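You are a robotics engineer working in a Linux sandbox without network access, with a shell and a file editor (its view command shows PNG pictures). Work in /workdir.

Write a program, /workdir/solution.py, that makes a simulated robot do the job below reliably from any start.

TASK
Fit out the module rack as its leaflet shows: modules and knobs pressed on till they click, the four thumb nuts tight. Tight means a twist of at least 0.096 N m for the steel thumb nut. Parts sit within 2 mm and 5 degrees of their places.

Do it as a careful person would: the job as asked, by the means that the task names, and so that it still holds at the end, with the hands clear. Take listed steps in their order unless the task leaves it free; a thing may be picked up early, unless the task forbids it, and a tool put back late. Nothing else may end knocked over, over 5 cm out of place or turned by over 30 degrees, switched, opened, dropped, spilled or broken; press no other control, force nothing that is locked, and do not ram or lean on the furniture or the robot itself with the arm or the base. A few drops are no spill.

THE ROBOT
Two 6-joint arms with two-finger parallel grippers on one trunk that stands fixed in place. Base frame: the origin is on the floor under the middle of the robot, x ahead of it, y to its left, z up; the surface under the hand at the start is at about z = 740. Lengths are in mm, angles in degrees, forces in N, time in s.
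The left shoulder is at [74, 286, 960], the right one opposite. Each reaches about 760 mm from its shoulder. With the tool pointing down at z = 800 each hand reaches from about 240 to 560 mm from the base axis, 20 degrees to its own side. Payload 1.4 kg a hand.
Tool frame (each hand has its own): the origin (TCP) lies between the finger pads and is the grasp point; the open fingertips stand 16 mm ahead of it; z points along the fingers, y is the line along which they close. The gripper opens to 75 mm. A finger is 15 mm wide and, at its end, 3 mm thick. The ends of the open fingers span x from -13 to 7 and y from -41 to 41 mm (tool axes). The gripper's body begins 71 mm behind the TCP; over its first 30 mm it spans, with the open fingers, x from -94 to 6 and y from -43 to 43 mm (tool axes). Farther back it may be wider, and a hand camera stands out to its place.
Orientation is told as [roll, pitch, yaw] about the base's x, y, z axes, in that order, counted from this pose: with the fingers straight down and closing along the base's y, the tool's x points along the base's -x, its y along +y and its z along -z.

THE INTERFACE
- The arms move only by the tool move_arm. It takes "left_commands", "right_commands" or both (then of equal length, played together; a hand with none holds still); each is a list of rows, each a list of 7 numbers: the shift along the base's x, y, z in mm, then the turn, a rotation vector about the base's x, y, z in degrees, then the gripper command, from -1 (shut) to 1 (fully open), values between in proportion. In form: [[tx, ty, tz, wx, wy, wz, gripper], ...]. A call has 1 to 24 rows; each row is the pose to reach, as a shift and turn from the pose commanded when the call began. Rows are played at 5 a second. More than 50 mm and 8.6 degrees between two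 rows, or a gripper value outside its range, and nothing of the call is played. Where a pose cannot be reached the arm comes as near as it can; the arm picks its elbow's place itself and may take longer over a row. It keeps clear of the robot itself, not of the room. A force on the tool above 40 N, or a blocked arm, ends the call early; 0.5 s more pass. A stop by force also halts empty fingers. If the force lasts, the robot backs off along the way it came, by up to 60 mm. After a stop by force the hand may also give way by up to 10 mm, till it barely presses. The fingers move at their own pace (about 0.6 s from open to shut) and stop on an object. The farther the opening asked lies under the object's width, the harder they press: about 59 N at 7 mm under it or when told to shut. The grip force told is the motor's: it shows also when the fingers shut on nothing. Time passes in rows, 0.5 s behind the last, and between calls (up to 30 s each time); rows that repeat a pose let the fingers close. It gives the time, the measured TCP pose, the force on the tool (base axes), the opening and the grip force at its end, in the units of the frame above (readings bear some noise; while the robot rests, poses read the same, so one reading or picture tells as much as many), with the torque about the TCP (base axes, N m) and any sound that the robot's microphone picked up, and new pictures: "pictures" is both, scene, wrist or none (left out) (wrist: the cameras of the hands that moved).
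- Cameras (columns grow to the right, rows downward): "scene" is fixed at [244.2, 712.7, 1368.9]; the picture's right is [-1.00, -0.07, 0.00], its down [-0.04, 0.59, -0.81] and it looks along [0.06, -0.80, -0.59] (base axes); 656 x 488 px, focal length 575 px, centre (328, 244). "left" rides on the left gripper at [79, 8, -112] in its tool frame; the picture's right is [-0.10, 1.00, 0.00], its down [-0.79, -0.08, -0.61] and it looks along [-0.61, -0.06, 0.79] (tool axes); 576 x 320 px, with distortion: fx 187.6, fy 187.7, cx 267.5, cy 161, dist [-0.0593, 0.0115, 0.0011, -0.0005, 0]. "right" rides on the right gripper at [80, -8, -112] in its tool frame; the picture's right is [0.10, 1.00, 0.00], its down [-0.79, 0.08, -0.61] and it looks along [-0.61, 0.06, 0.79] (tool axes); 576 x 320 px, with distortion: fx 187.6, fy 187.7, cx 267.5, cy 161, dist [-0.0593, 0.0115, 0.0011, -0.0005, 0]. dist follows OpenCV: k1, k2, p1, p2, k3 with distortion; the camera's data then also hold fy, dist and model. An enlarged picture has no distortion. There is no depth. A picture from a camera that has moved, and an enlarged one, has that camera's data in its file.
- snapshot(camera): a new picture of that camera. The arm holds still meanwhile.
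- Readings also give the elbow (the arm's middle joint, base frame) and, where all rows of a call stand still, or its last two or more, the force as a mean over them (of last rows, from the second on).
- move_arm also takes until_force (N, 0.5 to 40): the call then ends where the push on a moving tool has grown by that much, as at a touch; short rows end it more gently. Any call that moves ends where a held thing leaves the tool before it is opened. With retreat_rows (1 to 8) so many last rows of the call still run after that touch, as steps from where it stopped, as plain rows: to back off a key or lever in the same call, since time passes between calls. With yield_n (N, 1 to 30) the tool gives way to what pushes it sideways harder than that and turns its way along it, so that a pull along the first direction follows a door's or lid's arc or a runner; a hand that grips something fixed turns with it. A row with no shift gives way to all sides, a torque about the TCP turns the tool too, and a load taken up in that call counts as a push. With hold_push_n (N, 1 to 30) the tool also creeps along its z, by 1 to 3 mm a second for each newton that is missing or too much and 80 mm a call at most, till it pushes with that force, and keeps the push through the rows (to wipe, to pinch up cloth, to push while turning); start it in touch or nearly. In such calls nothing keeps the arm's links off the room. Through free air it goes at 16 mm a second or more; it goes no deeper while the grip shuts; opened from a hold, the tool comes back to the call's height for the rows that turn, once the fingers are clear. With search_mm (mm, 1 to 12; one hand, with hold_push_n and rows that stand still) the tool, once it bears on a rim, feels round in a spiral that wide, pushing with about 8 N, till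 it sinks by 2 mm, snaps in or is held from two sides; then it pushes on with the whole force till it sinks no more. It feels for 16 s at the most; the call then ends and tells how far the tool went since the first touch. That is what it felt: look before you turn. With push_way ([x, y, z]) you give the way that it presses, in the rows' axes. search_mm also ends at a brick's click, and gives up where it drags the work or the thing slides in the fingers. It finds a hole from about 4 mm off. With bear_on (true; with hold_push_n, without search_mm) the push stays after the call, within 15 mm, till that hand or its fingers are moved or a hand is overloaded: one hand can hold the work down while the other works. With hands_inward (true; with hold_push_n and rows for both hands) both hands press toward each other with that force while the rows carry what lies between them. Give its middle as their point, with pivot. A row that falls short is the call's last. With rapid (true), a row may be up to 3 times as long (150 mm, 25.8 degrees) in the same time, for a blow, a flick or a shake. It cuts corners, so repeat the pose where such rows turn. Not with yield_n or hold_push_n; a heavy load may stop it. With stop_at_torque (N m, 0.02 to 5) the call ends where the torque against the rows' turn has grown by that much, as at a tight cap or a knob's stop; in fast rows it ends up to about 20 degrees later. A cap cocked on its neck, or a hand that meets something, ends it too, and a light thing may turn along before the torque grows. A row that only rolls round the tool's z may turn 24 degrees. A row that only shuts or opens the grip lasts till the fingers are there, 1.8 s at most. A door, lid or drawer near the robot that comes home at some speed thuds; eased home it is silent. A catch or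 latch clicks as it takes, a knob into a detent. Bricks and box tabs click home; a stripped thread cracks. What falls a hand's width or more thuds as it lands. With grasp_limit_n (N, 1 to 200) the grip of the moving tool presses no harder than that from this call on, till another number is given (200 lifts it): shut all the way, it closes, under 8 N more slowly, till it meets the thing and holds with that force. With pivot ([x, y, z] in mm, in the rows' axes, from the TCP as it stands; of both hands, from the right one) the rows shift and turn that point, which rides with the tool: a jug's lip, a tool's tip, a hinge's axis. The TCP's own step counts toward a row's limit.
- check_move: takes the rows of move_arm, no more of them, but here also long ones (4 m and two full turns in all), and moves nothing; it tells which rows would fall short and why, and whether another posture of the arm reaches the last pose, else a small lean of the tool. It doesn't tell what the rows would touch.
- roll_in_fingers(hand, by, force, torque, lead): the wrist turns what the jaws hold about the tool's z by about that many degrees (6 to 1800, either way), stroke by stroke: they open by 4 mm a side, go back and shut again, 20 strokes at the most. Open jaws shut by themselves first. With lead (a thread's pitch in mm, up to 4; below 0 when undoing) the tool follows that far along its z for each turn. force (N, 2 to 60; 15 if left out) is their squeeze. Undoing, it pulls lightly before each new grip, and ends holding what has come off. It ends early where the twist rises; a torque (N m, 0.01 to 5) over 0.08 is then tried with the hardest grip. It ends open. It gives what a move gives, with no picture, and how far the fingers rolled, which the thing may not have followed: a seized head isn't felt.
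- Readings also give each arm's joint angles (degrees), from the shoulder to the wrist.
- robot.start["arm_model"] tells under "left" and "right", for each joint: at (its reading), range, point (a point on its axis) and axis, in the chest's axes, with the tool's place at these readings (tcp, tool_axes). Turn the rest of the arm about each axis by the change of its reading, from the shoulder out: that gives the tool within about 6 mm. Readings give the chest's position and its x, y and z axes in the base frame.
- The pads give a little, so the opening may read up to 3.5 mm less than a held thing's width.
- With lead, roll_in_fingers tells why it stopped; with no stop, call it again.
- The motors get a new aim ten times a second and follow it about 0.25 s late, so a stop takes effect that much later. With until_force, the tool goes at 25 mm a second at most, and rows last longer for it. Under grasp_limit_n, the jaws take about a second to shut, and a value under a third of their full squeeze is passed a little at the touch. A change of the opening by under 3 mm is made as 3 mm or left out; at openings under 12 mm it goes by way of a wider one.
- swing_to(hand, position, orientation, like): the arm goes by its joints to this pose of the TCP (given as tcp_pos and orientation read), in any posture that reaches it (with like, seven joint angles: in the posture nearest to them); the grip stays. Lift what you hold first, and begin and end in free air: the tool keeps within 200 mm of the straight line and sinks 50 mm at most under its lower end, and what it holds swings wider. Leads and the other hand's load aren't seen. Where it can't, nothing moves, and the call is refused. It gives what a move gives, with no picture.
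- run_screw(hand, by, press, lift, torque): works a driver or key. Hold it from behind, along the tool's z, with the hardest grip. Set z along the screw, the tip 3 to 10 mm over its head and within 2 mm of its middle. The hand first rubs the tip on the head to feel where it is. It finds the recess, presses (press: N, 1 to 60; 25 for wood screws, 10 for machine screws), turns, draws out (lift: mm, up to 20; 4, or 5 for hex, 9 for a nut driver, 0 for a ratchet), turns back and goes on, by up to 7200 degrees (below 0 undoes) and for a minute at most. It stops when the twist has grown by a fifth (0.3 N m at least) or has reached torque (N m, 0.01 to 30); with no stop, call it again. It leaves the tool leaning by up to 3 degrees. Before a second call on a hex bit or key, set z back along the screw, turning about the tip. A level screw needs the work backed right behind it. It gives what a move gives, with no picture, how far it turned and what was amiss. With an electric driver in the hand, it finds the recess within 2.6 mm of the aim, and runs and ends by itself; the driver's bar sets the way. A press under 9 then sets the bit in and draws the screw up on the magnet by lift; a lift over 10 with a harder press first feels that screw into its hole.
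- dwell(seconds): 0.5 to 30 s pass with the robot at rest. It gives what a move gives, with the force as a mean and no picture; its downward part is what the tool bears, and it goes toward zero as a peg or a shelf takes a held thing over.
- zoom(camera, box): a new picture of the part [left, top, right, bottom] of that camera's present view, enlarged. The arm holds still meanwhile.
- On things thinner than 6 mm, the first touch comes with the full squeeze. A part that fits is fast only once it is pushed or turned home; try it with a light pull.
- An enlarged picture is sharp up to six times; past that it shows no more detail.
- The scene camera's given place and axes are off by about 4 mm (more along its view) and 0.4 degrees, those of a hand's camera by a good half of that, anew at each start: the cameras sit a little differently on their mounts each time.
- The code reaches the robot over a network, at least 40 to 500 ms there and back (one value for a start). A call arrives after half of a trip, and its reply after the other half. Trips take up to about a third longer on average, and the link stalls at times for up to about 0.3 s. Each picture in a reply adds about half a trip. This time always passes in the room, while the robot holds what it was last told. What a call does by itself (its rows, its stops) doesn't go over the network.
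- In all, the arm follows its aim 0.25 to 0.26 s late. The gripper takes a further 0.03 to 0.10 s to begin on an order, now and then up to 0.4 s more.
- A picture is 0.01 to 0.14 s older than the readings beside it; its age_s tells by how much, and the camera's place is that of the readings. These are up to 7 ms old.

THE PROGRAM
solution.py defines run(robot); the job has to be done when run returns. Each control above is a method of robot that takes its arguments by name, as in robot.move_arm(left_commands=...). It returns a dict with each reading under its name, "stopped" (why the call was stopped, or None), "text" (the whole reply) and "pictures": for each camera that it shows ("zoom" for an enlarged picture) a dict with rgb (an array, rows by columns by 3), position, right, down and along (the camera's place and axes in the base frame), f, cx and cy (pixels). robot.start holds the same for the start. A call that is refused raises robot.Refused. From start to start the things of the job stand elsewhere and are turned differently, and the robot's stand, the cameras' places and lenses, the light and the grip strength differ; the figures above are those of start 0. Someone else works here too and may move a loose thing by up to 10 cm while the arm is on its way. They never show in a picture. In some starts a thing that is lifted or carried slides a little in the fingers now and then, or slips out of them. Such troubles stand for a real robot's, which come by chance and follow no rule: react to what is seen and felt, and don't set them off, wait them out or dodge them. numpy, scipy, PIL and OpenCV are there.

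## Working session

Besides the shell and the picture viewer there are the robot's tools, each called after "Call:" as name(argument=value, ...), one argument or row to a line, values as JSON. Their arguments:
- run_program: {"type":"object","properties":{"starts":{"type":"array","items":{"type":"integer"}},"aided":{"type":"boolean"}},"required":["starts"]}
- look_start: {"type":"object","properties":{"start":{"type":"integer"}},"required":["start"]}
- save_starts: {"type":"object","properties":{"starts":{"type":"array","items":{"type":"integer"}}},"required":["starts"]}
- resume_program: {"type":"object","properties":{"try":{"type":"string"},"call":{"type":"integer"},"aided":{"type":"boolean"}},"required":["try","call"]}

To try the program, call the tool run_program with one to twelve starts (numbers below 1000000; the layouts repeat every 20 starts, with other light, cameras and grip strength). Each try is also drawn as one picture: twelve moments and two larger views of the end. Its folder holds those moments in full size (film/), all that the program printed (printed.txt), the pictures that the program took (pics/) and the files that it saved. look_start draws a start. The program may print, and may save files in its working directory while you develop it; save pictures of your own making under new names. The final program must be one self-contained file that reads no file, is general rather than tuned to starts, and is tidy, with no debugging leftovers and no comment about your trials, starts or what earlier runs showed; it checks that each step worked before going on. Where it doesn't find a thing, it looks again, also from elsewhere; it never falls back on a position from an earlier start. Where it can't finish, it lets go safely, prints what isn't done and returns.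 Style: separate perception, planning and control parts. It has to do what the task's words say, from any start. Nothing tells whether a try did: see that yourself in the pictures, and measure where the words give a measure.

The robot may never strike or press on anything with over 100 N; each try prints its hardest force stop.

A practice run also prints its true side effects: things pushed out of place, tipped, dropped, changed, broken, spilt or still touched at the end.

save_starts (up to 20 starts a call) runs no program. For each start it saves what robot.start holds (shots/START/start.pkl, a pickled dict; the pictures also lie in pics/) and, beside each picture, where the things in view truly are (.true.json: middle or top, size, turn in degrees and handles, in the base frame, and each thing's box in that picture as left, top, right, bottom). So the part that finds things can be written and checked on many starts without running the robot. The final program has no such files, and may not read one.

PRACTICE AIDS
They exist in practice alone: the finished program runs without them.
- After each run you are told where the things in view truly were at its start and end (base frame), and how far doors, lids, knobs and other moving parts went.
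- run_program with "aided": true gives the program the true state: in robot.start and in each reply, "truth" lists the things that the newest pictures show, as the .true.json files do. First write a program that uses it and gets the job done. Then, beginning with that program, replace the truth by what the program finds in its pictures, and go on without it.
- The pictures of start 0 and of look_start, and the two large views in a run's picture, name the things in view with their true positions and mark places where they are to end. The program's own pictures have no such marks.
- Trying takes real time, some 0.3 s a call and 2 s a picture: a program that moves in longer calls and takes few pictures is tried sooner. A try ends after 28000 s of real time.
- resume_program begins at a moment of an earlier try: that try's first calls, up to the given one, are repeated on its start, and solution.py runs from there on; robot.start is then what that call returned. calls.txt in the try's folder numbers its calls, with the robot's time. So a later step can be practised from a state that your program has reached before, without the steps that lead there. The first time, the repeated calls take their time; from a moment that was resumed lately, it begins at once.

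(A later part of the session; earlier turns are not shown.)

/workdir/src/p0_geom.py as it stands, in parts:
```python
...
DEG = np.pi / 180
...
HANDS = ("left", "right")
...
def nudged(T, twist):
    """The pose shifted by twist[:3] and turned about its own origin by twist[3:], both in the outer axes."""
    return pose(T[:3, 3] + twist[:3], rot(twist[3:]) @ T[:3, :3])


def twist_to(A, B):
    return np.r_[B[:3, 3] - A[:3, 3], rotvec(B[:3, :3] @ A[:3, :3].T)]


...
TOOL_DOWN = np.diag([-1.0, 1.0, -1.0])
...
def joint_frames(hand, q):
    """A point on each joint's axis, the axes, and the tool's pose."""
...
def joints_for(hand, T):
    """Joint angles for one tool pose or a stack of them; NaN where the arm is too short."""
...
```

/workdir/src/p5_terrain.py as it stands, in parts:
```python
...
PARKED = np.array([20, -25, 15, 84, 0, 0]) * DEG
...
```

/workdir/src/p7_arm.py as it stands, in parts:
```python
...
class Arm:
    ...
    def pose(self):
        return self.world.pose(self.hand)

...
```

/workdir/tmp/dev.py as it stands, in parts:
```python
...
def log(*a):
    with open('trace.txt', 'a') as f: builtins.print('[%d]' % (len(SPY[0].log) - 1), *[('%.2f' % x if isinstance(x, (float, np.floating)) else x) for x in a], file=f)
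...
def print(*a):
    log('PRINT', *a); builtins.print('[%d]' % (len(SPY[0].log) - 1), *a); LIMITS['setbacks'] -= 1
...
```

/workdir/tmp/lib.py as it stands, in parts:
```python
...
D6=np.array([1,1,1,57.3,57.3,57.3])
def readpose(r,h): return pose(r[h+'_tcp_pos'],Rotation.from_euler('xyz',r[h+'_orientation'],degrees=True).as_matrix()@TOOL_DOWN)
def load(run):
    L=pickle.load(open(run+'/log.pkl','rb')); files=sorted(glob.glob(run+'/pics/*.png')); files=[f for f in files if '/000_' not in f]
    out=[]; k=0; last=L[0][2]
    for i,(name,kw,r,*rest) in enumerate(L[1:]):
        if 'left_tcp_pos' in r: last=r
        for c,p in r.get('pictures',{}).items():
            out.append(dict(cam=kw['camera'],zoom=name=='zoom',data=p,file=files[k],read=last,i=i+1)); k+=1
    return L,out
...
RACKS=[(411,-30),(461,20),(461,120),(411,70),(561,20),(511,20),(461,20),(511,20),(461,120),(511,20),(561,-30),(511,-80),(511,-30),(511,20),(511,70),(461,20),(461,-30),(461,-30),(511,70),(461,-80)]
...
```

```bash
cd /workdir; grep "PART thumb\|examined thumb\|PICKED thumb" runs/023_start63/trace.txt | cut -c1-120 | awk -F'[][]' '$2<622 || $2>760'; echo; grep "PART thumb\|examined thumb\|PICKED thumb\|PRINT" runs/023_start66/trace.txt | cut -c1-120 | awk -F'[][]' '$2<760 || $2>930'; cat tmp/lib.py | head -40; sed -n 674,678p runs/023_start63/calls.txt | cut -c1-250
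```

```text
[43] PART thumb_nut [-105.7 -182.4    6.7] a0 0.78  
[43] PART thumb_nut [-96.9   7.    6.3] a0 0.74  
[43] PART thumb_nut [101.2  89.5   6.2] a0 0.77  
[43] PART thumb_nut [-201.7  -69.     6.2] a1 0.89  
[45]  examined thumb nut [-105.  -181.     6.5] a0 0.81
[47]  examined thumb nut [-96.8   7.7   6.6] a0 0.72
[51]  examined thumb nut [101.9  90.4   6.3] a0 0.90
[51] PART thumb_nut [-104.9 -180.9    6.5] a0 0.81 sure 
[51] PART thumb_nut [-96.8   7.8   6.6] a0 0.72 sure 
[51] PART thumb_nut [101.9  90.4   6.3] a0 0.90 sure 
[51] PART thumb_nut [-201.7  -69.     6.1] a1 0.89  
[51] PART thumb_nut [-104.9 -180.9    6.5] a0 0.81 sure 
[51] PART thumb_nut [-96.8   7.8   6.6] a0 0.72 sure 
[51] PART thumb_nut [101.9  90.4   6.3] a0 0.90 sure 
[51] PART thumb_nut [-201.7  -69.     6.1] a1 0.89  
[275]  PICKED thumb nut [ 1.3  0.1 -1.1 -0.3  0.6  0.1] 508.70
[407]  PICKED thumb nut [-0.3 -0.1 -0.3  0.6  0.7  0.1] 796.60
[541]  PICKED thumb nut [-0.2  0.  -1.2 -0.1 -0.1  0. ] 1098.50
[767]  examined thumb nut REFUTED [110.3 -41.2  -1.7]
[778]  examined thumb nut REFUTED [112.1 -94.9  -1.7]
[796]  examined thumb nut REFUTED [  -0.1 -109.1    8.8]
[808]  examined thumb nut REFUTED [  20.9 -109.9    8.9]
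[818]  examined thumb nut [-202.   -69.     6.6] a0 0.84
[828]  PICKED thumb nut [-0.1  0.  -0.2 -0.  -0.2  0. ] 1732.90

[44] PART thumb_nut [-49.8 384.4  -1.4] a90 0.73  
[44] PART thumb_nut [ 41.9 379.2  -0.8] a90 0.68  
[44] PART thumb_nut [-204.1   69.4    6.2] a0 0.82  
[44] PART thumb_nut [ -87.1 -177.     6.2] a1 0.72  
[52]  examined thumb nut REFUTED [-49.8 384.4  -1.4]
[60]  examined thumb nut REFUTED [ 42.1 379.9  -1.2]
[62]  examined thumb nut [ -87.8 -176.5    6.4] a0 0.86
[66] PART thumb_nut [-108.2 -307.6    9.1] a89 0.61  
[66] PART thumb_nut [-222.5 -276.5   -0.9] a90 0.56  
[66] PART thumb_nut [-204.1   69.4    6.2] a0 0.82  
[66] PART thumb_nut [ -87.8 -176.5    6.4] a0 0.86 sure 
[75]  examined thumb nut REFUTED [-108.2 -307.6    9.1]
[81]  examined thumb nut REFUTED [-222.5 -276.8   -1.1]
[83] PART thumb_nut [-173.7 -299.2    8.7] a91 0.55  
[83] PART thumb_nut [ -45.4 -172.7    8.8] a90 0.52  
[83] PART thumb_nut [-204.1   69.1    6.1] a0 0.82  
[83] PART thumb_nut [ -86.6 -176.9    5.3] a0 0.86 sure 
[87]  examined thumb nut REFUTED [-173.7 -299.2    8.7]
[95]  examined thumb nut REFUTED [ -45.5 -172.7    8.8]
[142] PRINT Setback: the red module is not as it was last seen.
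[340]  PICKED thumb nut [-0.8 -0.  -1.2 -0.   1.   0. ] 579.50
[472]  examined thumb nut REFUTED [-80.7  82.1   8.9]
[476]  examined thumb nut [-203.5   68.8    6.3] a0 0.85
[485]  PICKED thumb nut [-1.3 -0.1 -0.8  0.2 -0.9 -0. ] 884.70
[620]  examined thumb nut REFUTED [ -44.8 -141.     8.7]
[631]  examined thumb nut REFUTED [-85.9 -86.6   8.8]
[635]  examined thumb nut [   9.3 -121.2    6.1] a0 0.83
[645]  PICKED thumb nut [ 0.4 -0.1 -0.5  0.1 -0.8 -0. ] 1206.00
[736]  examined thumb nut REFUTED [ -78.3 -110.3    8.8]
[742]  examined thumb nut REFUTED [-177.2  -79.1    8.9]
[754]  examined thumb nut REFUTED [-265.3 -152.4   -1.1]
[757] PRINT Setback: the left arm stopped: row 8 (row 8: the arm would meet the other arm; short by 13.0 mm and 6.0 degr
[936]  examined thumb nut REFUTED [-140.9  359.5   -1. ]
[944]  examined thumb nut REFUTED [-94.2 361.9  -1. ]
[944] PRINT Setback: the thumb nut cannot be told from other things.
[954]  examined thumb nut REFUTED [-84.  363.1  -0.9]
[967]  examined thumb nut REFUTED [ -17.7 -228.6    8.7]
[973]  examined thumb nut REFUTED [  24.7 -316.4   -1.3]
[979]  examined thumb nut REFUTED [  61.  -267.8    8.7]
[985]  examined thumb nut [103.9 -92.1   6.1] a0 0.80
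[995]  PICKED thumb nut [-3.2 -0.  -1.9  0.6 -0.2 -0.3] 1890.10
[1173] PRINT Setback: the right hand does not see the rack.
[1191] PRINT Setback: the left hand does not see the rack.
[1208] PRINT Setback: the left hand does not see the rack.
[1226] PRINT Setback: the left hand does not see the rack.
import sys,glob,pickle,json,os,time
for f in sorted(glob.glob('/workdir/src/p[0-9]*.py')): exec(compile(open(f).read(),f,'exec'))
np.set_printoptions(precision=2,suppress=True,linewidth=200)
D6=np.array([1,1,1,57.3,57.3,57.3])
def readpose(r,h): return pose(r[h+'_tcp_pos'],Rotation.from_euler('xyz',r[h+'_orientation'],degrees=True).as_matrix()@TOOL_DOWN)
def load(run):
    L=pickle.load(open(run+'/log.pkl','rb')); files=sorted(glob.glob(run+'/pics/*.png')); files=[f for f in files if '/000_' not in f]
    out=[]; k=0; last=L[0][2]
    for i,(name,kw,r,*rest) in enumerate(L[1:]):
        if 'left_tcp_pos' in r: last=r
        for c,p in r.get('pictures',{}).items():
            out.append(dict(cam=kw['camera'],zoom=name=='zoom',data=p,file=files[k],read=last,i=i+1)); k+=1
    return L,out
def pdata(e): return dict(e['data'],rgb=cv2.imread(e['file'])[:,:,::-1])
def draw(p,solids,wanted,sc=1,reach=3,gain=1):
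    E=Edges(p,solids,wanted).search(reach); im=np.clip(p.image[:,:,::-1]*gain,0,255).astype(np.uint8); im=cv2.resize(im,None,fx=sc,fy=sc,interpolation=cv2.INTER_CUBIC)
    miss,w,_=E.compare([T for _,T in solids],1.0)
    for px,ww in zip(E.pixels,w):
        cv2.circle(im,tuple(np.round(((px+.5)*sc-.5)*16).astype(int)),16,(0,255,0) if ww>.4 else (255,0,255),-1,cv2.LINE_AA,4)
    return im
def montage(ims,cols,path='/workdir/tmp/a.png'):
    H=max(i.shape[0] for i in ims); W=max(i.shape[1] for i in ims); ims=[np.pad(i,((0,H-i.shape[0]),(0,W-i.shape[1]),(0,0))) for i in ims]
    while len(ims)%cols: ims.append(0*ims[0])
    cv2.imwrite(path,np.vstack([np.hstack(ims[i:i+cols]) for i in range(0,len(ims),cols)]))
RACKS=[(411,-30),(461,20),(461,120),(411,70),(561,20),(511,20),(461,20),(511,20),(461,120),(511,20),(561,-30),(511,-80),(511,-30),(511,20),(511,70),(461,20),(461,-30),(461,-30),(511,70),(461,-80)]
class Replay:
    """feeds logged pictures to a fresh World"""
    def __init__(s,run):
        s.L,s.P=load(run); st=s.L[0][2]
        s.world=World({h:inverse(readpose(st,h))@camera_pose(st['pictures'][h]) for h in HANDS}); s.white={}; s.at=0
    def pictures(s):
        for e in s.P:
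            h=e['cam']
            if h=='scene': continue
            for name,kw,r,_ in s.L[s.at:e['i']]:
                for k in HANDS:
                    if k+'_tcp_pos' in r:
                        q=joints_for(k,readpose(r,k))
                        if np.isfinite(q).all(): s.world.arm_moved(k,q)
            s.at=e['i']; d=pdata(e)
674 1386.4 s zoom
675 1391.1 s move_arm
676 1392.0 s swing_to
677 1395.6 s move_arm
678 1395.8 s zoom
```

```bash
cd /workdir; cat tmp/mm.py; R=runs/023_start63; python3 tmp/mm.py tmp/a.png 3 1 $R/o0622.jpg $R/o0674.jpg $R/o0678.jpg runs/023_start66/o0071.jpg runs/023_start66/o0087.jpg runs/023_start66/o0093.jpg; export OPENBLAS_NUM_THREADS=1; cat > tmp/q1.py <<'E'
from lib import *
L=pickle.load(open('/workdir/runs/023_start63/log.pkl','rb'))
for i in (621,669,671,673,675,676,677):
    n,kw,r,_=L[i]
    print(i,n,r.get('left_tcp_pos'),r.get('left_orientation'),r.get('left_joint angles'),r.get('left_elbow'),r.get('left_contact_force'),r.get('stopped'))
print(np.array(L[675][1]['left_commands']))
E
cd tmp; python3 q1.py
```

```text
import sys, cv2, numpy as np
# mm.py out cols scale files...
out=sys.argv[1]; cols=int(sys.argv[2]); sc=float(sys.argv[3]); fs=sys.argv[4:]
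import os
if os.path.exists(out): os.remove(out)
ims=[cv2.imread(f) for f in fs]
ims=[cv2.resize(i,None,fx=sc,fy=sc,interpolation=cv2.INTER_AREA if sc<1 else cv2.INTER_CUBIC) for i in ims]
H=max(i.shape[0] for i in ims); W=max(i.shape[1] for i in ims)
rows=(len(ims)+cols-1)//cols
M=np.zeros((rows*H,cols*W,3),np.uint8)
for k,i in enumerate(ims):
    r,c=divmod(k,cols); M[r*H:r*H+i.shape[0],c*W:c*W+i.shape[1]]=i
    cv2.putText(M,fs[k].split('/')[-1][:-4],(c*W+3,r*H+12),0,0.4,(0,255,255),1)
cv2.imwrite(out,M)
621 move_arm [244.7, 37.2, 852.4] [3.7, -27.9, -35.3] [59.5, 5.7, 0.0, 130.6, 19.4, 104.5, 22.0] [82.9, 260.0, 1223.0] [3.4, -3.8, -0.2] None
669 move_arm [472.0, 363.6, 873.2] [9.0, -30.7, 81.6] [-1.9, 40.0, 0.0, 75.5, 68.8, 121.6, 83.4] [250.0, 306.0, 1162.0] [-9.3, 2.1, -1.7] None
671 move_arm [401.4, 359.6, 851.1] [5.0, -27.6, 31.7] [-5.0, 11.9, 0.0, 123.3, 21.9, 106.6, 24.6] [133.9, 306.0, 1218.0] [4.0, -1.9, 0.0] None
673 move_arm [560.4, 371.1, 871.7] [10.8, -30.3, 67.3] [-2.0, 65.2, 0.0, 29.9, 82.4, 122.0, 67.5] [319.0, 308.8, 1070.9] [6.9, 0.4, 1.3] None
675 move_arm [376.8, 379.7, 849.3] [5.4, 1.4, 100.3] [-21.9, 24.7, 0.0, 105.6, 55.3, 89.7, 78.3] [181.0, 348.0, 1199.9] [-4.3, -1.8, -1.6] stopped in row 9 (left hand): the arm was blocked; the commanded pose is now the measured one
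676 swing_to [368.1, 375.7, 844.0] [6.8, 1.7, 100.3] [-21.8, 24.6, 0.0, 107.2, 55.2, 89.7, 78.4] [181.0, 348.0, 1199.9] [-4.8, -2.3, -1.6] None
677 move_arm [417.6, 412.4, 863.7] [4.0, 19.9, 94.9] [-30.3, 41.6, 0.0, 80.8, 70.2, 73.9, 62.0] [229.2, 398.9, 1157.0] [-3.4, -2.7, -0.2] None
[[ -15.     11.52   -6.2    -4.94    0.54    4.03   -0.36]
 [ -32.24   19.08   -6.71   -9.1     0.52    7.57   -0.36]
 [ -52.08   24.66   -7.45  -13.25    0.39   11.21   -0.36]
 [ -74.23   28.02   -8.49  -17.4     0.16   14.94   -0.36]
 [ -98.33   28.94   -9.85  -21.55   -0.18   18.75   -0.36]
 [-124.01   27.28  -11.59  -25.69   -0.62   22.63   -0.36]
 [-150.88   22.94  -13.73  -29.84   -1.18   26.58   -0.36]
 [-178.53   15.85  -16.32  -33.99   -1.84   30.57   -0.36]
 [-178.53   15.85  -16.32  -33.99   -1.84   30.57   -0.36]]
```

View /workdir/tmp/a.png

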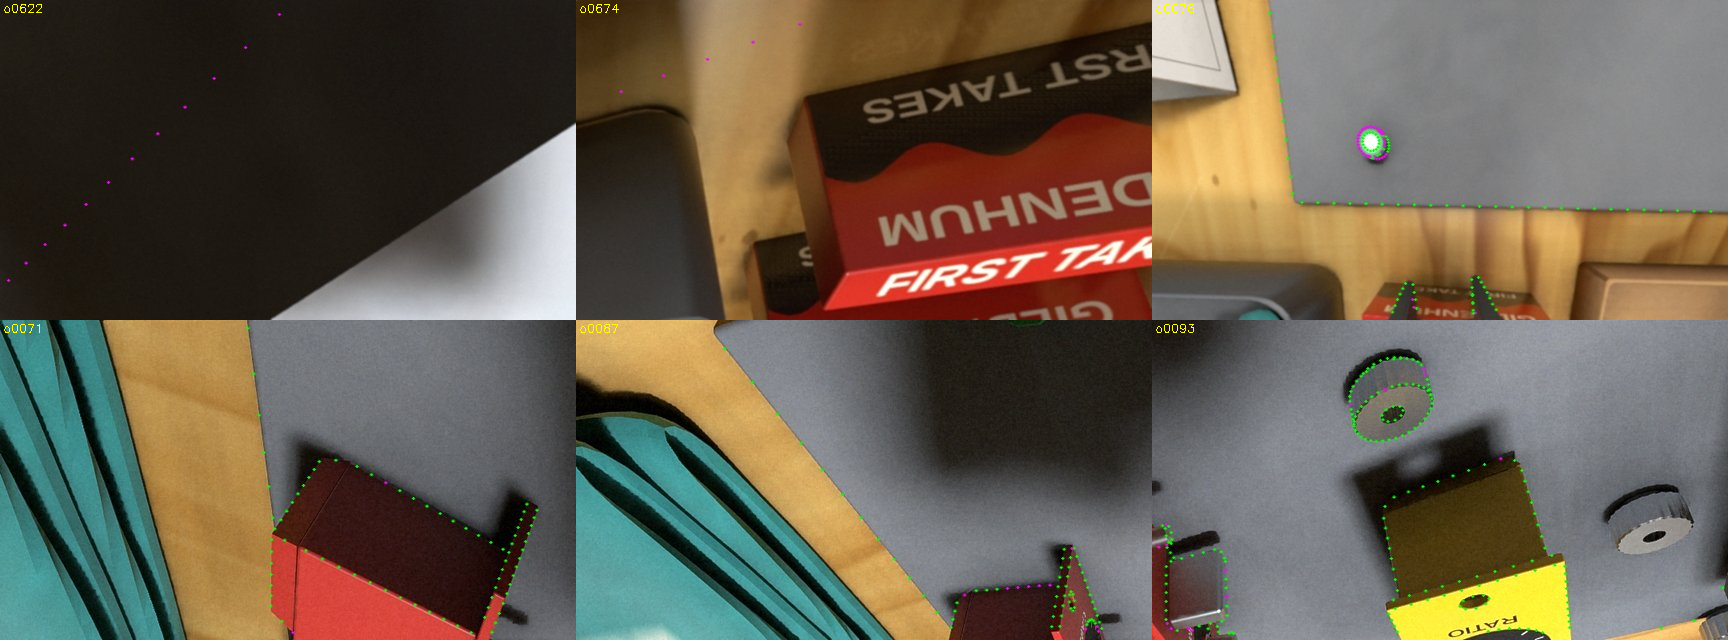

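```bash
cd /workdir; export OPENBLAS_NUM_THREADS=1; awk -F'[][]' '$2>=76 && $2<=122' runs/023_start65/trace.txt | grep -v "verdict\|! {'stops so far" | cut -c1-230; grep -h "blocked" runs/0*/trace.txt runs/0*/printed.txt | sed 's/^\[[0-9]*\]//' | cut -c1-200 | sort | uniq -c | sort -rn | head -20
```

```text
[76]     see r f351 cam [ 0.6 -1.  -0.2 -0.1  0.  -0.1] R0.83 rm0.78 bm0.81 held [ 0.   0.1  0.  -0.1 -0.   0. ]
[77]    dip [ 2.   1.5 -3.   0.7 -0.9  0.1] gap [ 3.   2.4 49. ] F[0.9 1.8 0.4] Mz 0.02 op 25.5
[78]    go [-0.8 -1.  -3.7 -0.5  0.3  0. ]
[79]     see r f351 cam [-0.4 -0.8 -0.3 -0.1  0.1 -0.1] R0.83 B0.85 rm0.78 bm0.79 held [-0.  0.  0. -0. -0. -0.]
[80]    dip [  0.9   1.4 -12.    0.5  -0.5  -0. ] gap [-0.1  0.8 40. ] F[-7.2 -7.4 -2.7] Mz 0.04 op 25.5
[81]    go [-1.4  0.3  0.7 -0.2  0.   0.1]
[82]    press 4.00 [-2.4 -0.4 -4.1 -0.5  0.4  0.1] gap [-2.9 -1.  -0.1] F[0.6 0.7 1.5] Mz 0.01 op 25.5
[83]    press 9 [-3.  -1.1 -1.6 -0.6  0.7  0.2] gap [-3.9 -1.8 -1.6] F[-0.7  0.4  8. ] Mz 0.02 op 25.5
[84]    press 15 [-3.8 -2.1 -3.1 -0.8  0.9  0.2] gap [-4.9 -3.1 -3.1] F[-3.1 -4.2 14.1] Mz 0.0 op 25.5
[85]     ! {'stopped': 'stopped in row 4 (right hand): the arm was blocked; the commanded pose is now the measured one', 'heard': 'snap', 'stops so far': 1, 'stopped in row 4 (right hand)': 'the arm was blocked; the commanded pose
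[86]    fingers F[4.8 5.6 0.9] Mz 0.03 op 34.5 moved [-0.2 -1.   0.6]
[86] PRINT Setback: the right arm stopped: stopped in row 4 (right hand): the arm was blocked; the commanded pose is now the measured one.
[92]     see l f352 cam [-0.  -0.5  0.1  0.2 -0.   0. ] R0.63 rm0.76 bm0.74 tn0.70
[92]    height -0.38
[93]    go [ 0.3 -0.8 -2.3 -0.   0.2 -0.1]
[94]    go [-1.   0.1 -3.9  0.2  0.4 -0.1]
[95]    go [-2.4  1.  -4.   0.3  0.8 -0. ]
[96]    dip [ 0.2  0.2  1.  -0.  -0.1  0. ] gap [ 0.3 -0.2 -0.4] F[ 4.4 -2.7  5.1] Mz -0.05 op 0.0
[97]    press 9 [-0.4  0.3 -0.6  0.   0.1 -0.3] gap [ 0.3 -0.2 -0.4] F[ 1.6 -1.9  8.1] Mz 0.07 op 0.0
[98]    press 15 [-2.2  0.8 -2.9  0.2  0.7 -0.3] gap [ 0.3 -0.2 -0.4] F[-0.4  0.5 14.2] Mz 0.0 op 0.0
[99]    press 20 [-2.7  1.  -3.9  0.2  0.9 -0.3] gap [ 0.3 -0.2 -0.4] F[ 1.5 -0.1 19.2] Mz -0.03 op 0.0
[100]    press 25 [-4.4  1.5 -6.7  0.3  1.3 -0.3] gap [ 0.3 -0.2 -0.4] F[ 3.4 -1.  24.2] Mz 0.02 op 0.0
[101]    press 29 [ -6.    2.2 -11.1   0.6   1.9  -0.4] gap [ 0.3 -0.2 -0.4] F[ 3.8 -2.1 27.7] Mz 0.02 op 0.0
[102]     ! {'stopped': 'stopped in row 4 (left hand): the arm was blocked (hand on something outside); the commanded pose is now the measured one', 'stops so far': 2, 'stopped in row 4 (left hand)': 'the arm was blocked (hand on 
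[102] PRINT Setback: the left arm stopped: stopped in row 4 (left hand): the arm was blocked (hand on something outside); the commanded pose is now the measured one.
[107]     see l f352 cam [ 0.1 -0.1 -0.4  0.2  0.1  0.1] R0.63 rm0.77 bm0.75 tn0.70
[107]    height -0.36
[108]    go [-1.5  1.3 -2.4  0.3  0.2  0. ]
[109]    go [-2.8  0.9 -1.3  0.2  0.6 -0.1]
[110]    go [ 1.3 -1.3  2.5 -0.2 -0.3 -0.1]
[111]    dip [ 0.4 -0.6  2.1 -0.  -0.   0.1] gap [ 0.3 -0.2 -0.4] F[ 3.6 -1.6  3.9] Mz -0.03 op 0.0
[112]    press 9 [-1.   0.5 -2.1  0.1  0.2 -0. ] gap [ 0.3 -0.2 -0.4] F[-2.   1.1  9.2] Mz -0.05 op 0.0
[113]    press 15 [-2.   0.7 -3.4  0.2  0.5 -0. ] gap [ 0.3 -0.2 -0.4] F[ 3.  -1.1 13.5] Mz -0.04 op 0.0
[114]    press 20 [-3.3  1.  -5.6  0.2  0.9 -0. ] gap [ 0.3 -0.2 -0.4] F[ 1.7 -1.5 19.3] Mz -0.04 op 0.0
[115]    press 25 [-5.2  1.9 -7.9  0.4  1.2 -0. ] gap [ 0.3 -0.2 -0.4] F[ 4.6 -3.6 24.8] Mz 0.03 op 0.0
[116]    press 29 [ -6.7   2.2 -13.8   0.5   1.9  -0.1] gap [ 0.3 -0.2 -0.4] F[-0.2 -1.  26.2] Mz 0.01 op 0.0
[117]     ! {'stopped': 'stopped in row 4 (left hand): the arm was blocked (hand on something outside); the commanded pose is now the measured one', 'stops so far': 3, 'stopped in row 4 (left hand)': 'the arm was blocked (hand on 
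[117] PRINT Setback: the left arm stopped: stopped in row 4 (left hand): the arm was blocked (hand on something outside); the commanded pose is now the measured one.
[122]     see l f352 cam [ 0.  -0.2 -0.1 -0.   0.   0. ] R0.63 rm0.76 bm0.74 ym0.80 tn0.70
[122]    height -0.47
      8  Setback: the left arm stopped: stopped in row 4 (left hand): the arm was blocked (hand on something outside); the commanded pose is now the measured one.
      8  PRINT Setback: the left arm stopped: stopped in row 4 (left hand): the arm was blocked (hand on something outside); the commanded pose is now the measured one.
      1  Setback: the right arm stopped: stopped in row 4 (right hand): the arm was blocked; the commanded pose is now the measured one.
      1  Setback: the left arm stopped: stopped in row 9 (left hand): the arm was blocked; the commanded pose is now the measured one.
      1  PRINT Setback: the right arm stopped: stopped in row 4 (right hand): the arm was blocked; the commanded pose is now the measured one.
      1  PRINT Setback: the left arm stopped: stopped in row 9 (left hand): the arm was blocked; the commanded pose is now the measured one.
      1      ! {'stopped': 'stopped in row 9 (left hand): the arm was blocked; the commanded pose is now the measured one', 'stops so far': 1, 'stopped in row 9 (left hand)': 'the arm was blocked; the command
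      1      ! {'stopped': 'stopped in row 4 (right hand): the arm was blocked; the commanded pose is now the measured one', 'heard': 'snap', 'stops so far': 1, 'stopped in row 4 (right hand)': 'the arm was b
      1      ! {'stopped': 'stopped in row 4 (left hand): the arm was blocked (hand on something outside); the commanded pose is now the measured one', 'stops so far': 9, 'stopped in row 4 (left hand)': 'the 
      1      ! {'stopped': 'stopped in row 4 (left hand): the arm was blocked (hand on something outside); the commanded pose is now the measured one', 'stops so far': 8, 'stopped in row 4 (left hand)': 'the 
      1      ! {'stopped': 'stopped in row 4 (left hand): the arm was blocked (hand on something outside); the commanded pose is now the measured one', 'stops so far': 7, 'stopped in row 4 (left hand)': 'the 
      1      ! {'stopped': 'stopped in row 4 (left hand): the arm was blocked (hand on something outside); the commanded pose is now the measured one', 'stops so far': 6, 'stopped in row 4 (left hand)': 'the 
      1      ! {'stopped': 'stopped in row 4 (left hand): the arm was blocked (hand on something outside); the commanded pose is now the measured one', 'stops so far': 5, 'stopped in row 4 (left hand)': 'the 
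      1      ! {'stopped': 'stopped in row 4 (left hand): the arm was blocked (hand on something outside); the commanded pose is now the measured one', 'stops so far': 4, 'stopped in row 4 (left hand)': 'the 
      1      ! {'stopped': 'stopped in row 4 (left hand): the arm was blocked (hand on something outside); the commanded pose is now the measured one', 'stops so far': 3, 'stopped in row 4 (left hand)': 'the 
      1      ! {'stopped': 'stopped in row 4 (left hand): the arm was blocked (hand on something outside); the commanded pose is now the measured one', 'stops so far': 2, 'stopped in row 4 (left hand)': 'the 
```

```bash
cd /workdir/tmp; export OPENBLAS_NUM_THREADS=1; cat > q2.py <<'E'
from lib import *
def show(run,lo,hi,h):
    L=pickle.load(open(f'/workdir/runs/{run}/log.pkl','rb'))
    aim=readpose(L[0][2],h)
    for i,(n,kw,r,_) in enumerate(L):
        if n=='move_arm' and h+'_commands' in kw:
            rows=np.array(kw[h+'_commands']); tg=[nudged(aim,np.r_[x[:3],x[3:6]*DEG]) for x in rows]
            m=readpose(r,h)
            if lo<=i<=hi:
                print(i,len(rows),'clock',r['clock'],'cmd-meas',twist_to(m,tg[-1])*D6,'q',(joints_for(h,tg[-1])-joints_for(h,m))/DEG,'F',r[h+'_contact_force'],'M',r[h+'_moment'],r['stopped'])
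            aim=m if r['stopped'] else tg[-1]
        if n=='swing_to' and kw['hand']==h:
            aim=pose(kw['position'],Rotation.from_euler('xyz',kw['orientation'],degrees=True).as_matrix()@TOOL_DOWN)
            if lo<=i<=hi: print(i,'swing',twist_to(readpose(r,h),aim)*D6,r[h+'_contact_force'])
show('023_start63',665,679,'left'); print()
show('023_start65',78,106,'right')
E
python3 q2.py
```

```text
665 14 clock 1372.1 cmd-meas [ 0.05  1.95 -1.16 -0.44  0.01  0.77] q [ 0.41  0.52 -0.45  0.22 -0.37 -0.32] F [-6.1, -5.3, -0.9] M [0.07, 0.01, -0.07] None
667 6 clock 1375.8 cmd-meas [ 1.38 -4.78  0.56  0.07 -0.48 -0.85] q [-0.88 -0.46  0.44 -0.45 -0.13 -0.02] F [2.7, 2.9, 1.2] M [-0.02, 0.09, 0.01] None
669 8 clock 1379.4 cmd-meas [ 2.28 -0.1  -1.29  0.84  0.16 -0.12] q [-0.35  0.83 -0.91  0.4   0.83 -0.34] F [-9.3, 2.1, -1.7] M [-0.05, -0.02, -0.02] None
671 11 clock 1382.8 cmd-meas [-1.07 -0.13  2.31 -0.35 -0.24 -0.08] q [ 0.19 -0.67  0.23  0.2  -0.45  0.12] F [4.0, -1.9, 0.0] M [0.01, 0.03, 0.05] None
673 10 clock 1386.2 cmd-meas [ 5.22 -1.67  4.87  0.56 -1.8  -0.09] q [-0.37 -1.17  1.25 -1.75  0.52 -0.3 ] F [6.9, 0.4, 1.3] M [-0.06, 0.1, -0.03] None
675 9 clock 1391.1 cmd-meas [10.29  5.58 10.94 -0.1  -1.45  0.69] q [ 0.56  0.09 -2.92  1.52 -0.65 -0.07] F [-4.3, -1.8, -1.6] M [0.01, 0.04, 0.0] stopped in row 9 (left hand): the arm was blocked; the commanded pose is now the measured one
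676 swing [ 8.7   4.    5.3   0.55 -1.32  0.04] [-4.8, -2.3, -1.6]
677 8 clock 1395.6 cmd-meas [ 2.88  2.69 -2.54 -0.31 -0.3   0.15] q [ 0.28  0.98 -0.97 -0.04 -0.38  0.23] F [-3.4, -2.7, -0.2] M [0.0, 0.08, 0.03] None
679 15 clock 1401.2 cmd-meas [ 5.57  0.02 -1.94  0.41 -0.52  0.01] q [-0.16  1.1  -1.47 -0.09  0.4  -0.16] F [-7.6, 1.0, -0.5] M [-0.07, 0.07, -0.06] None

78 2 clock 160.9 cmd-meas [ 4.52  5.42  9.73  1.19 -1.9  -0.53] q [ 0.25  0.13 -1.63 -0.44 -0.85  0.47] F [-2.8, -4.1, -2.2] M [-0.05, 0.03, 0.02] None
80 10 clock 164.1 cmd-meas [ 4.83  4.73  8.23  1.17 -1.88 -0.48] q [ 0.18 -0.26 -0.5  -1.22 -0.79  0.33] F [-7.2, -7.4, -2.7] M [-0.02, -0.02, 0.04] None
81 7 clock 166.2 cmd-meas [ 5.48  5.05  2.36  1.06 -1.61 -0.42] q [ 0.11  0.42 -0.63 -1.53 -0.63  0.28] F [-0.5, -1.7, -0.3] M [-0.09, 0.17, 0.07] None
82 4 clock 167.9 cmd-meas [ -5.9   -2.57 -12.35  -0.92   1.93   0.31] q [0.02 1.03 0.01 1.02 0.78 0.11] F [0.6, 0.7, 1.5] M [-0.04, -0.02, 0.01] None
83 4 clock 169.4 cmd-meas [-24.25 -15.66 -48.49  -4.04   7.34   0.82] q [-0.09  3.4   1.83  2.91  2.56  0.22] F [-0.7, 0.4, 8.0] M [-0.01, -0.1, 0.02] None
84 4 clock 171.0 cmd-meas [-48.88 -32.31 -83.52  -7.51  13.98   1.19] q [-0.16  6.07  3.24  6.09  4.85  0.49] F [-3.1, -4.2, 14.1] M [0.08, -0.14, 0.0] None
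85 4 clock 173.0 cmd-meas [ -74.1   -49.6  -111.53  -10.98   20.31    1.86] q [-0.18  8.09  5.05  9.05  7.03  0.21] F [6.5, 7.2, 2.7] M [0.47, 0.07, 0.12] stopped in row 4 (right hand): the arm was blocked; the commanded pose is now the measured one
86 4 clock 174.8 cmd-meas [ 0.1   1.5  -0.5   0.22  0.12 -0.  ] q [ 0.04  0.39 -0.68  0.32  0.19  0.18] F [4.8, 5.6, 0.9] M [0.01, 0.02, 0.03] None
87 5 clock 176.5 cmd-meas [ 5.65  3.65 15.7   1.46 -1.44 -0.21] q [-0.14 -0.53 -1.9   0.42 -0.03  0.07] F [-0.8, -0.8, -3.1] M [0.09, -0.04, -0.03] None
88 swing [ 0.   -0.6  -1.8  -0.1   0.19  0.04] [2.7, 2.4, 0.8]
89 24 clock 183.0 cmd-meas [-3.14 -0.52  0.05  0.61  0.53  0.02] q [-0.89  0.04 -0.11  0.74  0.66 -0.75] F [3.1, 0.4, 3.5] M [-0.04, -0.05, -0.07] None
90 2 clock 184.1 cmd-meas [-3.64 -0.15 -0.82  0.63  0.51  0.24] q [-0.97 -0.13  0.2   0.63  0.74 -1.04] F [2.4, 0.7, 2.3] M [-0.02, -0.04, -0.02] None
```

```bash
cd /workdir/tmp; export OPENBLAS_NUM_THREADS=1; cat > q3.py <<'E'
from lib import *
out=[];fast=[]
for run in sorted(glob.glob('/workdir/runs/02[23]_start*')):
  L=pickle.load(open(f'{run}/log.pkl','rb'))
  for h in HANDS:
    aim=readpose(L[0][2],h); prev=aim
    for i,(n,kw,r,_) in enumerate(L):
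        if n=='move_arm' and h+'_commands' in kw:
            rows=np.array(kw[h+'_commands']); tg=[nudged(aim,np.r_[x[:3],x[3:6]*DEG]) for x in rows]
            m=readpose(r,h); st=str(r['stopped'])
            Q=np.array([joints_for(h,T) for T in [aim]+tg])/DEG
            e=(Q[-1]-joints_for(h,m)/DEG); tw=twist_to(m,tg[-1])*D6
            sp=np.abs(np.diff(Q,axis=0)).max(0)
            if 'torque' not in st:
                out.append((np.abs(e).max(),run[-7:],h,i,e,np.linalg.norm(tw[:3]),np.linalg.norm(tw[3:]),r[h+'_contact_force'][2],st[28:60]))
                fast.append((sp[:5].max(),run[-7:],h,i,sp,st[28:60]))
            aim=m if r['stopped'] else tg[-1]; prev=m
        if n=='swing_to' and kw['hand']==h:
            aim=pose(kw['position'],Rotation.from_euler('xyz',kw['orientation'],degrees=True).as_matrix()@TOOL_DOWN)
out=[o for o in out if np.isfinite(o[0])]; fast=[o for o in fast if np.isfinite(o[0])]
np.set_printoptions(precision=1)
for o in sorted(out,key=lambda o:-o[0])[:42]: print(*['%.1f'%x if isinstance(x,float) else x for x in o[1:]])
print()
for o in sorted(fast,key=lambda o:-o[0])[:14]: print(*['%.1f'%x if isinstance(x,float) else x for x in o[1:]])
E
python3 q3.py
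```

```text
start65 left 144 [-0.1 12.7  7.  10.7 -0.7 -0.2] 168.5 30.4 5.9 : the arm was blocked (hand on s
start65 left 172 [ 0.  12.6  7.1 10.8 -0.8 -0.1] 169.8 30.6 5.3 : the arm was blocked (hand on s
start65 left 130 [ 0.  12.4  7.2 11.  -0.7 -0.1] 168.9 30.6 6.0 : the arm was blocked (hand on s
start65 left 158 [-0.1 12.4  7.  11.3 -0.7 -0.1] 168.7 30.7 6.1 : the arm was blocked (hand on s
start65 left 186 [-0.1 12.4  7.4 10.4 -0.7 -0.1] 168.5 30.2 6.7 : the arm was blocked (hand on s
start65 left 117 [ 0.2 12.3  7.4 10.6 -0.7 -0.1] 168.7 30.4 5.7 : the arm was blocked (hand on s
start65 left 198 [-0.  12.2  7.4 10.4 -0.7 -0.1] 167.1 30.0 5.9 : the arm was blocked (hand on s
start65 left 102 [-0.1 12.   7.4 10.6 -0.4 -0.9] 165.6 29.9 5.6 : the arm was blocked (hand on s
start62 left 78 [-0.2  4.5  3.7 11.6 -1.6 -0.2] 102.8 19.7 15.0 
start65 left 143 [-0.   9.9  5.8  8.9 -0.4 -0.2] 136.2 24.5 27.6 
start65 left 129 [ 0.1  9.8  5.7  9.3 -0.3 -0.1] 136.4 24.8 27.4 
start65 left 171 [ 0.   9.7  6.1  8.9 -0.5 -0.1] 137.6 24.7 26.6 
start65 left 116 [-0.   9.7  5.8  9.1 -0.4 -0.1] 135.6 24.6 26.2 
start65 left 185 [-0.1  9.6  6.1  8.8 -0.4 -0.1] 136.3 24.5 27.1 
start65 left 197 [ 0.1  9.6  6.   8.8 -0.5 -0. ] 134.8 24.3 25.6 
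start65 left 157 [ 0.1  9.5  6.1  9.  -0.4 -0.1] 136.2 24.6 25.7 
start65 left 101 [-0.1  9.2  6.3  8.6 -0.1 -0.8] 134.4 24.2 27.7 
start65 left 142 [ 0.1  9.1  4.5  8.1 -0.5 -0.1] 120.9 21.7 25.2 
start65 right 85 [-0.2  8.1  5.1  9.1  7.   0.2] 142.8 23.2 2.7 ): the arm was blocked; the comm
start81 right 76 [-0.2  7.1  4.1  9.   2.  -0.6] 118.6 20.4 18.3 
start65 left 115 [-0.1  8.9  4.9  7.8 -0.4 -0. ] 121.3 21.6 24.8 
start65 left 184 [-0.1  8.8  5.2  7.4 -0.3 -0.1] 121.7 21.4 24.4 
start65 left 196 [ 0.1  8.7  4.9  7.8 -0.3  0. ] 120.2 21.4 24.2 
start65 left 170 [ 0.1  8.7  5.4  7.4 -0.5 -0.1] 122.5 21.5 24.5 
start65 left 128 [ 0.   8.7  5.1  7.7 -0.3 -0.1] 121.0 21.5 23.2 
start65 left 156 [ 0.1  8.6  5.3  7.7 -0.3 -0.1] 121.5 21.6 23.9 
start63 left 941 [-0.2  4.2  1.7 -8.5  2.2 -0.4] 46.0 3.4 15.8 
start61 right 70 [-0.1  6.   4.5  8.4  1.7 -0.5] 110.5 19.1 17.9 
start65 left 100 [-0.2  8.2  5.6  7.3  0.  -0.8] 119.1 21.0 24.2 
start62 left 77 [ 0.3  3.5  3.   7.6 -1.3  0.1] 76.4 14.1 12.1 
start65 left 141 [-0.   7.4  3.4  6.6 -0.4 -0.1] 97.8 17.4 20.3 
start65 left 195 [ 0.1  7.2  3.8  6.4 -0.3 -0.1] 98.8 17.4 19.3 
start81 left 169 [ 0.   7.1  3.4  4.8 -1.   0.1] 95.2 15.3 18.9 
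start65 left 183 [-0.   7.1  4.2  6.  -0.3 -0. ] 99.5 17.3 19.5 
start65 left 114 [-0.   7.   4.2  6.2 -0.4  0. ] 98.9 17.3 19.3 
start65 left 169 [ 0.1  7.   4.6  5.9 -0.4 -0.1] 100.7 17.4 19.8 
start81 left 942 [-0.1  5.6  3.6  6.8  1.2 -0.2] 96.9 16.1 13.9 
start65 left 127 [ 0.   6.8  4.4  6.1 -0.2 -0.1] 99.2 17.4 17.8 
start65 left 155 [ 0.   6.8  4.4  5.9 -0.2 -0.1] 98.5 17.1 19.1 
start81 right 136 [-0.2  6.8  3.8  4.2 -1.4 -0.6] 91.6 14.9 19.0 
start81 left 852 [-0.2  5.1  3.6  6.8 -1.3 -0.3] 89.1 15.4 14.5 
start63 right 188 [-0.   6.7  3.7  1.9 -3.2 -0.6] 83.8 12.6 20.0 

start66 left 892 [ 1.1  7.3 14.   7.5  0.7  1.5] 
start61 left 188 [ 0.8  8.5 13.9  6.   2.4  1.5] 
start61 left 198 [ 0.1  8.7 12.8  8.4  1.8  6.6] 
start66 left 178 [ 1.1  5.4  6.7 12.6  4.9  2.9] 
start61 left 218 [ 1.5  6.9 12.   7.6  2.1  5.2] 
start66 left 57 [ 2.2  8.1 11.9  6.9  2.4  7.6] 
start81 left 706 [ 2.9  6.6 11.8  6.8  2.2  2.2] 
start61 left 222 [ 1.4  7.2 11.8  8.3  1.   6. ] 
start66 left 189 [ 1.9  5.   6.5 11.8  4.7  2.6] 
start61 left 186 [ 1.4  6.4 11.4  6.6  1.1  3.8] 
start66 left 898 [ 0.3  7.1 11.3  8.2  2.4  6.5] 
start81 left 452 [ 2.4  8.5 11.3  7.3  4.8  0.9] 
start63 left 673 [ 1.   7.2 11.3  7.   2.7  5.5] 
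start61 left 196 [ 0.8  7.3 11.2  6.5  1.5  2.2] 
```

```bash
cd /workdir/tmp; export OPENBLAS_NUM_THREADS=1; cat > q4.py <<'E'
from lib import *
L=pickle.load(open('/workdir/runs/023_start66/log.pkl','rb'))
for i in (753,755,757,758,759):
    n,kw,r,_=L[i]
    if 'left_tcp_pos' in r: print(i,n,r.get('left_tcp_pos'),r.get('left_orientation'),r.get('left_joint angles'),r.get('left_elbow'),r.get('right_tcp_pos'),r.get('right_orientation'),r.get('right_elbow'),{k:v for k,v in r.items() if 'reach' in k})
print(np.array(L[757][1]['left_commands'])[5:])
print(joint_frames('right',PARKED*[-1,1,1,1,1,1])[0])
import collections
ys=[]
for f in sorted(glob.glob('/workdir/shots/*/pics/*scene*.true.json')):
    s=int(f.split('/')[3]); d=json.load(open(f))
    if s==0: print(str(d)[:600])
E
python3 q4.py; sed -n 1,200p ../src/p0_geom.py | grep -n "^def \|^[A-Z_, ]* =" 
```

```text
753 move_arm [287.9, -217.7, 864.8] [-1.5, -35.5, -121.7] [60.6, 68.7, 0.0, 25.8, 67.8, 58.6, -56.5] [190.0, 67.9, 1056.0] [212.1, -355.9, 1059.5] [-0.1, -16.5, -20.1] [-28.1, -267.8, 1197.9] {}
755 move_arm [235.7, -106.2, 866.8] [-2.1, -0.2, -139.0] [71.5, 47.7, 0.0, 62.9, 71.1, 89.0, -67.5] [127.8, 96.0, 1137.9] [212.0, -355.9, 1059.8] [-0.1, -16.6, -20.1] [-28.1, -267.8, 1197.9] {}
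757 move_arm [205.1, -152.9, 900.9] [0.3, 22.7, -168.5] [84.9, 51.2, 0.0, 55.6, 75.4, 112.6, -83.2] [79.8, 74.9, 1124.9] [212.1, -355.9, 1059.9] [-0.1, -16.6, -20.2] [-28.1, -267.8, 1197.9] {'left hand out of reach, approached as far as the arm can': 'row 8 (row 8: the arm would meet the other arm; short by 13.0 mm and 6.0 degrees)'}
758 swing_to [205.6, -152.6, 901.2] [0.4, 22.7, -168.3] [84.8, 51.2, 0.0, 55.6, 75.4, 112.5, -83.1] [79.8, 74.9, 1124.9] [212.1, -355.9, 1059.9] [-0.1, -16.6, -20.2] [-28.1, -267.8, 1197.9] {}
759 move_arm [300.8, -160.3, 895.5] [-3.0, -25.5, -62.4] [61.3, 44.3, 0.0, 63.4, 46.9, 86.5, -1.0] [157.9, 121.1, 1149.0] [212.1, -356.0, 1060.2] [-0.1, -16.7, -20.2] [-28.1, -267.8, 1197.9] {}
[[-25.07 -41.98  21.18   7.56 -18.97 -25.66  -0.36]
 [-31.58 -49.28  27.71   8.81 -22.19 -29.81  -0.36]
 [-38.87 -56.68  34.69  10.1  -25.43 -33.91  -0.36]
 [-38.87 -56.68  34.69  10.1  -25.43 -33.91  -0.36]]
[[  60.   -300.    960.  ]
 [  78.79 -306.84  960.  ]
 [ -26.05 -268.68 1199.27]
 [ 190.89 -347.64 1300.9 ]
 [ 210.05 -354.62 1229.76]
 [ 210.05 -354.62 1229.76]]
{'time_s': 0.0, 'things': [{'name': 'red module', 'centre': [383.0, -290.0, 770.0], 'size': [41.0, 136.0, 73.0], 'yaw': -109.0, 'tilt': 88, 'foot_top_z': [748.0, 791.0], 'box': [260, 166, 323, 205]}, {'name': 'large red knob', 'centre': [284.0, -206.0, 758.0], 'size': [22.0, 22.0, 17.0], 'yaw': -75.0, 'tilt': 0, 'foot_top_z': [750.0, 767.0], 'box': [335, 209, 346, 222]}, {'name': 'small red knob', 'centre': [214.0, 119.0, 758.0], 'size': [16.0, 16.0, 17.0], 'yaw': 132.0, 'tilt': 0, 'foot_top_z': [750.0, 767.0], 'box': [370, 334, 381, 350]}, {'name': 'steel thumb nut', 'centre': [256.0, 156.0, 
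20:DEG = np.pi / 180
21:EX, EY, EZ = np.eye(3)
22:HANDS = ("left", "right")
23:SIDE = {"left": 1.0, "right": -1.0}
26:def rot(vector):
30:def rotvec(matrix):
34:def unit(v):
38:def pose(p=(0, 0, 0), R=np.eye(3)):
39:    T = np.eye(4)
44:def inverse(T):
48:def carry(T, points):
52:def carry_all(poses, points):
56:def poses_of(points, axes):
62:def shifted(T, shift):
64:    T = T.copy()
69:def nudged(T, twist):
74:def twist_to(A, B):
78:def skew(v):
82:def lever(offset):
84:    M = np.eye(6)
89:def angle_between(a, b):
93:def turn_onto(a, b):
101:def wrapped(angle):
105:def rots(axis, angles):
109:    R = np.zeros(angles.shape + (3, 3))
117:TOOL_DOWN = np.diag([-1.0, 1.0, -1.0])
118:TOOL_ON_WRIST = np.array([[0, 0, 1.0], [0, 1, 0], [-1, 0, 0]])
119:TCP_FROM_WRIST = np.array([44.0, 0.0, 166.3])
120:SHOULDER_OUT, SHOULDER_Z, UPPER_ARM, FOREARM, FOREARM_RISE, WRIST = 20.0, 960.0, 264.0, 245.0, 60.0, 74.0
122:JOINT_LOW = np.array([-140, -84, -66, -86, -84, -115]) * DEG
123:JOINT_HIGH = np.array([140, 114, 82, 86.5, 84, 115]) * DEG
126:def tool_axes(yaw, tilt):
131:def arm_base(hand):
135:def joint_frames(hand, q):
140:    R = hand_axes @ rots(0, q[5]) @ TOOL_ON_WRIST
151:def forward(hand, q):
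155:def jacobian(hand, q):
160:def joints_for(hand, T):
162:    R = T[..., :3, :3]
165:    M = rots(2, -q0) @ R @ TOOL_ON_WRIST.T
179:def joint_room(q):
```

```bash
cd /workdir/tmp; export OPENBLAS_NUM_THREADS=1; cat > q5.py <<'E'
from lib import *
P=[]
for f in sorted(glob.glob('/workdir/shots/*/pics/*scene*.true.json')):
    s=int(f.split('/')[3]); d=json.load(open(f))
    rk=[t for t in d['things'] if 'rack' in t['name'] and 'leaf' not in t['name']]
    for t in d['things']:
        if any(w in t['name'] for w in ('knob','nut','module')) and 'rack' not in t['name']:
            c=np.array(t['centre']); P.append((s,t['name'],c[0]-RACKS[s%20][0],c[1]-RACKS[s%20][1],c[2],t['tilt']))
print(len(P),sorted(set(p[0] for p in P)))
for k,sg in ((2,1),(2,-1),(3,1),(3,-1)):
    print([ (p[0],p[1][:12],int(p[2]),int(p[3]),int(p[4])) for p in sorted(P,key=lambda p:sg*p[k])[:5]])
print([ (p[0],p[1][:12],int(p[2]),int(p[3]),int(p[4]),p[5]) for p in P if 'module' not in p[1] and (p[4]<754 or p[5]>5)])
print(set(t['name'] for t in d['things']))
E
python3 q5.py
```

```text
313 [0, 1, 2, 3, 4, 5, 6, 7, 8, 9, 10, 11, 12, 13, 14, 15, 16, 17, 18, 19]
[(10, 'small blue k', -251, -33, 748), (10, 'large green ', -250, -249, 751), (13, 'small blue k', -246, -68, 748), (15, 'small green ', -245, 179, 748), (0, 'small green ', -241, 297, 748)]
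[(14, 'steel thumb ', 132, -142, 746), (15, 'steel thumb ', 131, -27, 746), (7, 'large blue k', 127, 30, 751), (13, 'steel thumb ', 116, -35, 749), (2, 'steel thumb ', 116, -102, 749)]
[(0, 'small blue k', -128, -294, 758), (8, 'large green ', -2, -293, 758), (18, 'large green ', -140, -291, 758), (17, 'small blue k', -17, -289, 758), (16, 'red module', 10, -287, 770)]
[(13, 'small green ', -114, 341, 748), (9, 'small green ', -227, 329, 748), (8, 'small green ', -32, 328, 748), (5, 'small green ', -50, 319, 758), (10, 'small green ', -205, 316, 758)]
[(0, 'small green ', -241, 297, 748, 90), (1, 'large green ', -237, -160, 753, 32), (10, 'small blue k', -251, -33, 748, 90), (10, 'large green ', -250, -249, 751, 90), (11, 'small green ', -240, 182, 748, 90), (13, 'small blue k', -246, -68, 748, 90), (13, 'steel thumb ', 116, -35, 749, 90), (13, 'small green ', -114, 341, 748, 90), (14, 'steel thumb ', 132, -142, 746, 180), (15, 'steel thumb ', 131, -27, 746, 180), (15, 'small green ', -245, 179, 748, 90), (2, 'steel thumb ', 116, -102, 749, 90), (4, 'small blue k', -241, -260, 748, 90), (4, 'large green ', -235, -149, 753, 35), (7, 'large blue k', 127, 30, 751, 90), (7, 'small blue k', -235, -104, 748, 0), (7, 'large green ', -236, -66, 753, 38), (8, 'small green ', -32, 328, 748, 0), (9, 'small green ', -227, 329, 748, 0)]
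{'yellow module', 'large green knob', 'blue module', 'small blue knob', 'steel thumb nut', 'small red knob', 'large blue knob', 'green module', 'large yellow knob', 'small yellow knob', 'red module', 'small green knob', 'large red knob'}
```

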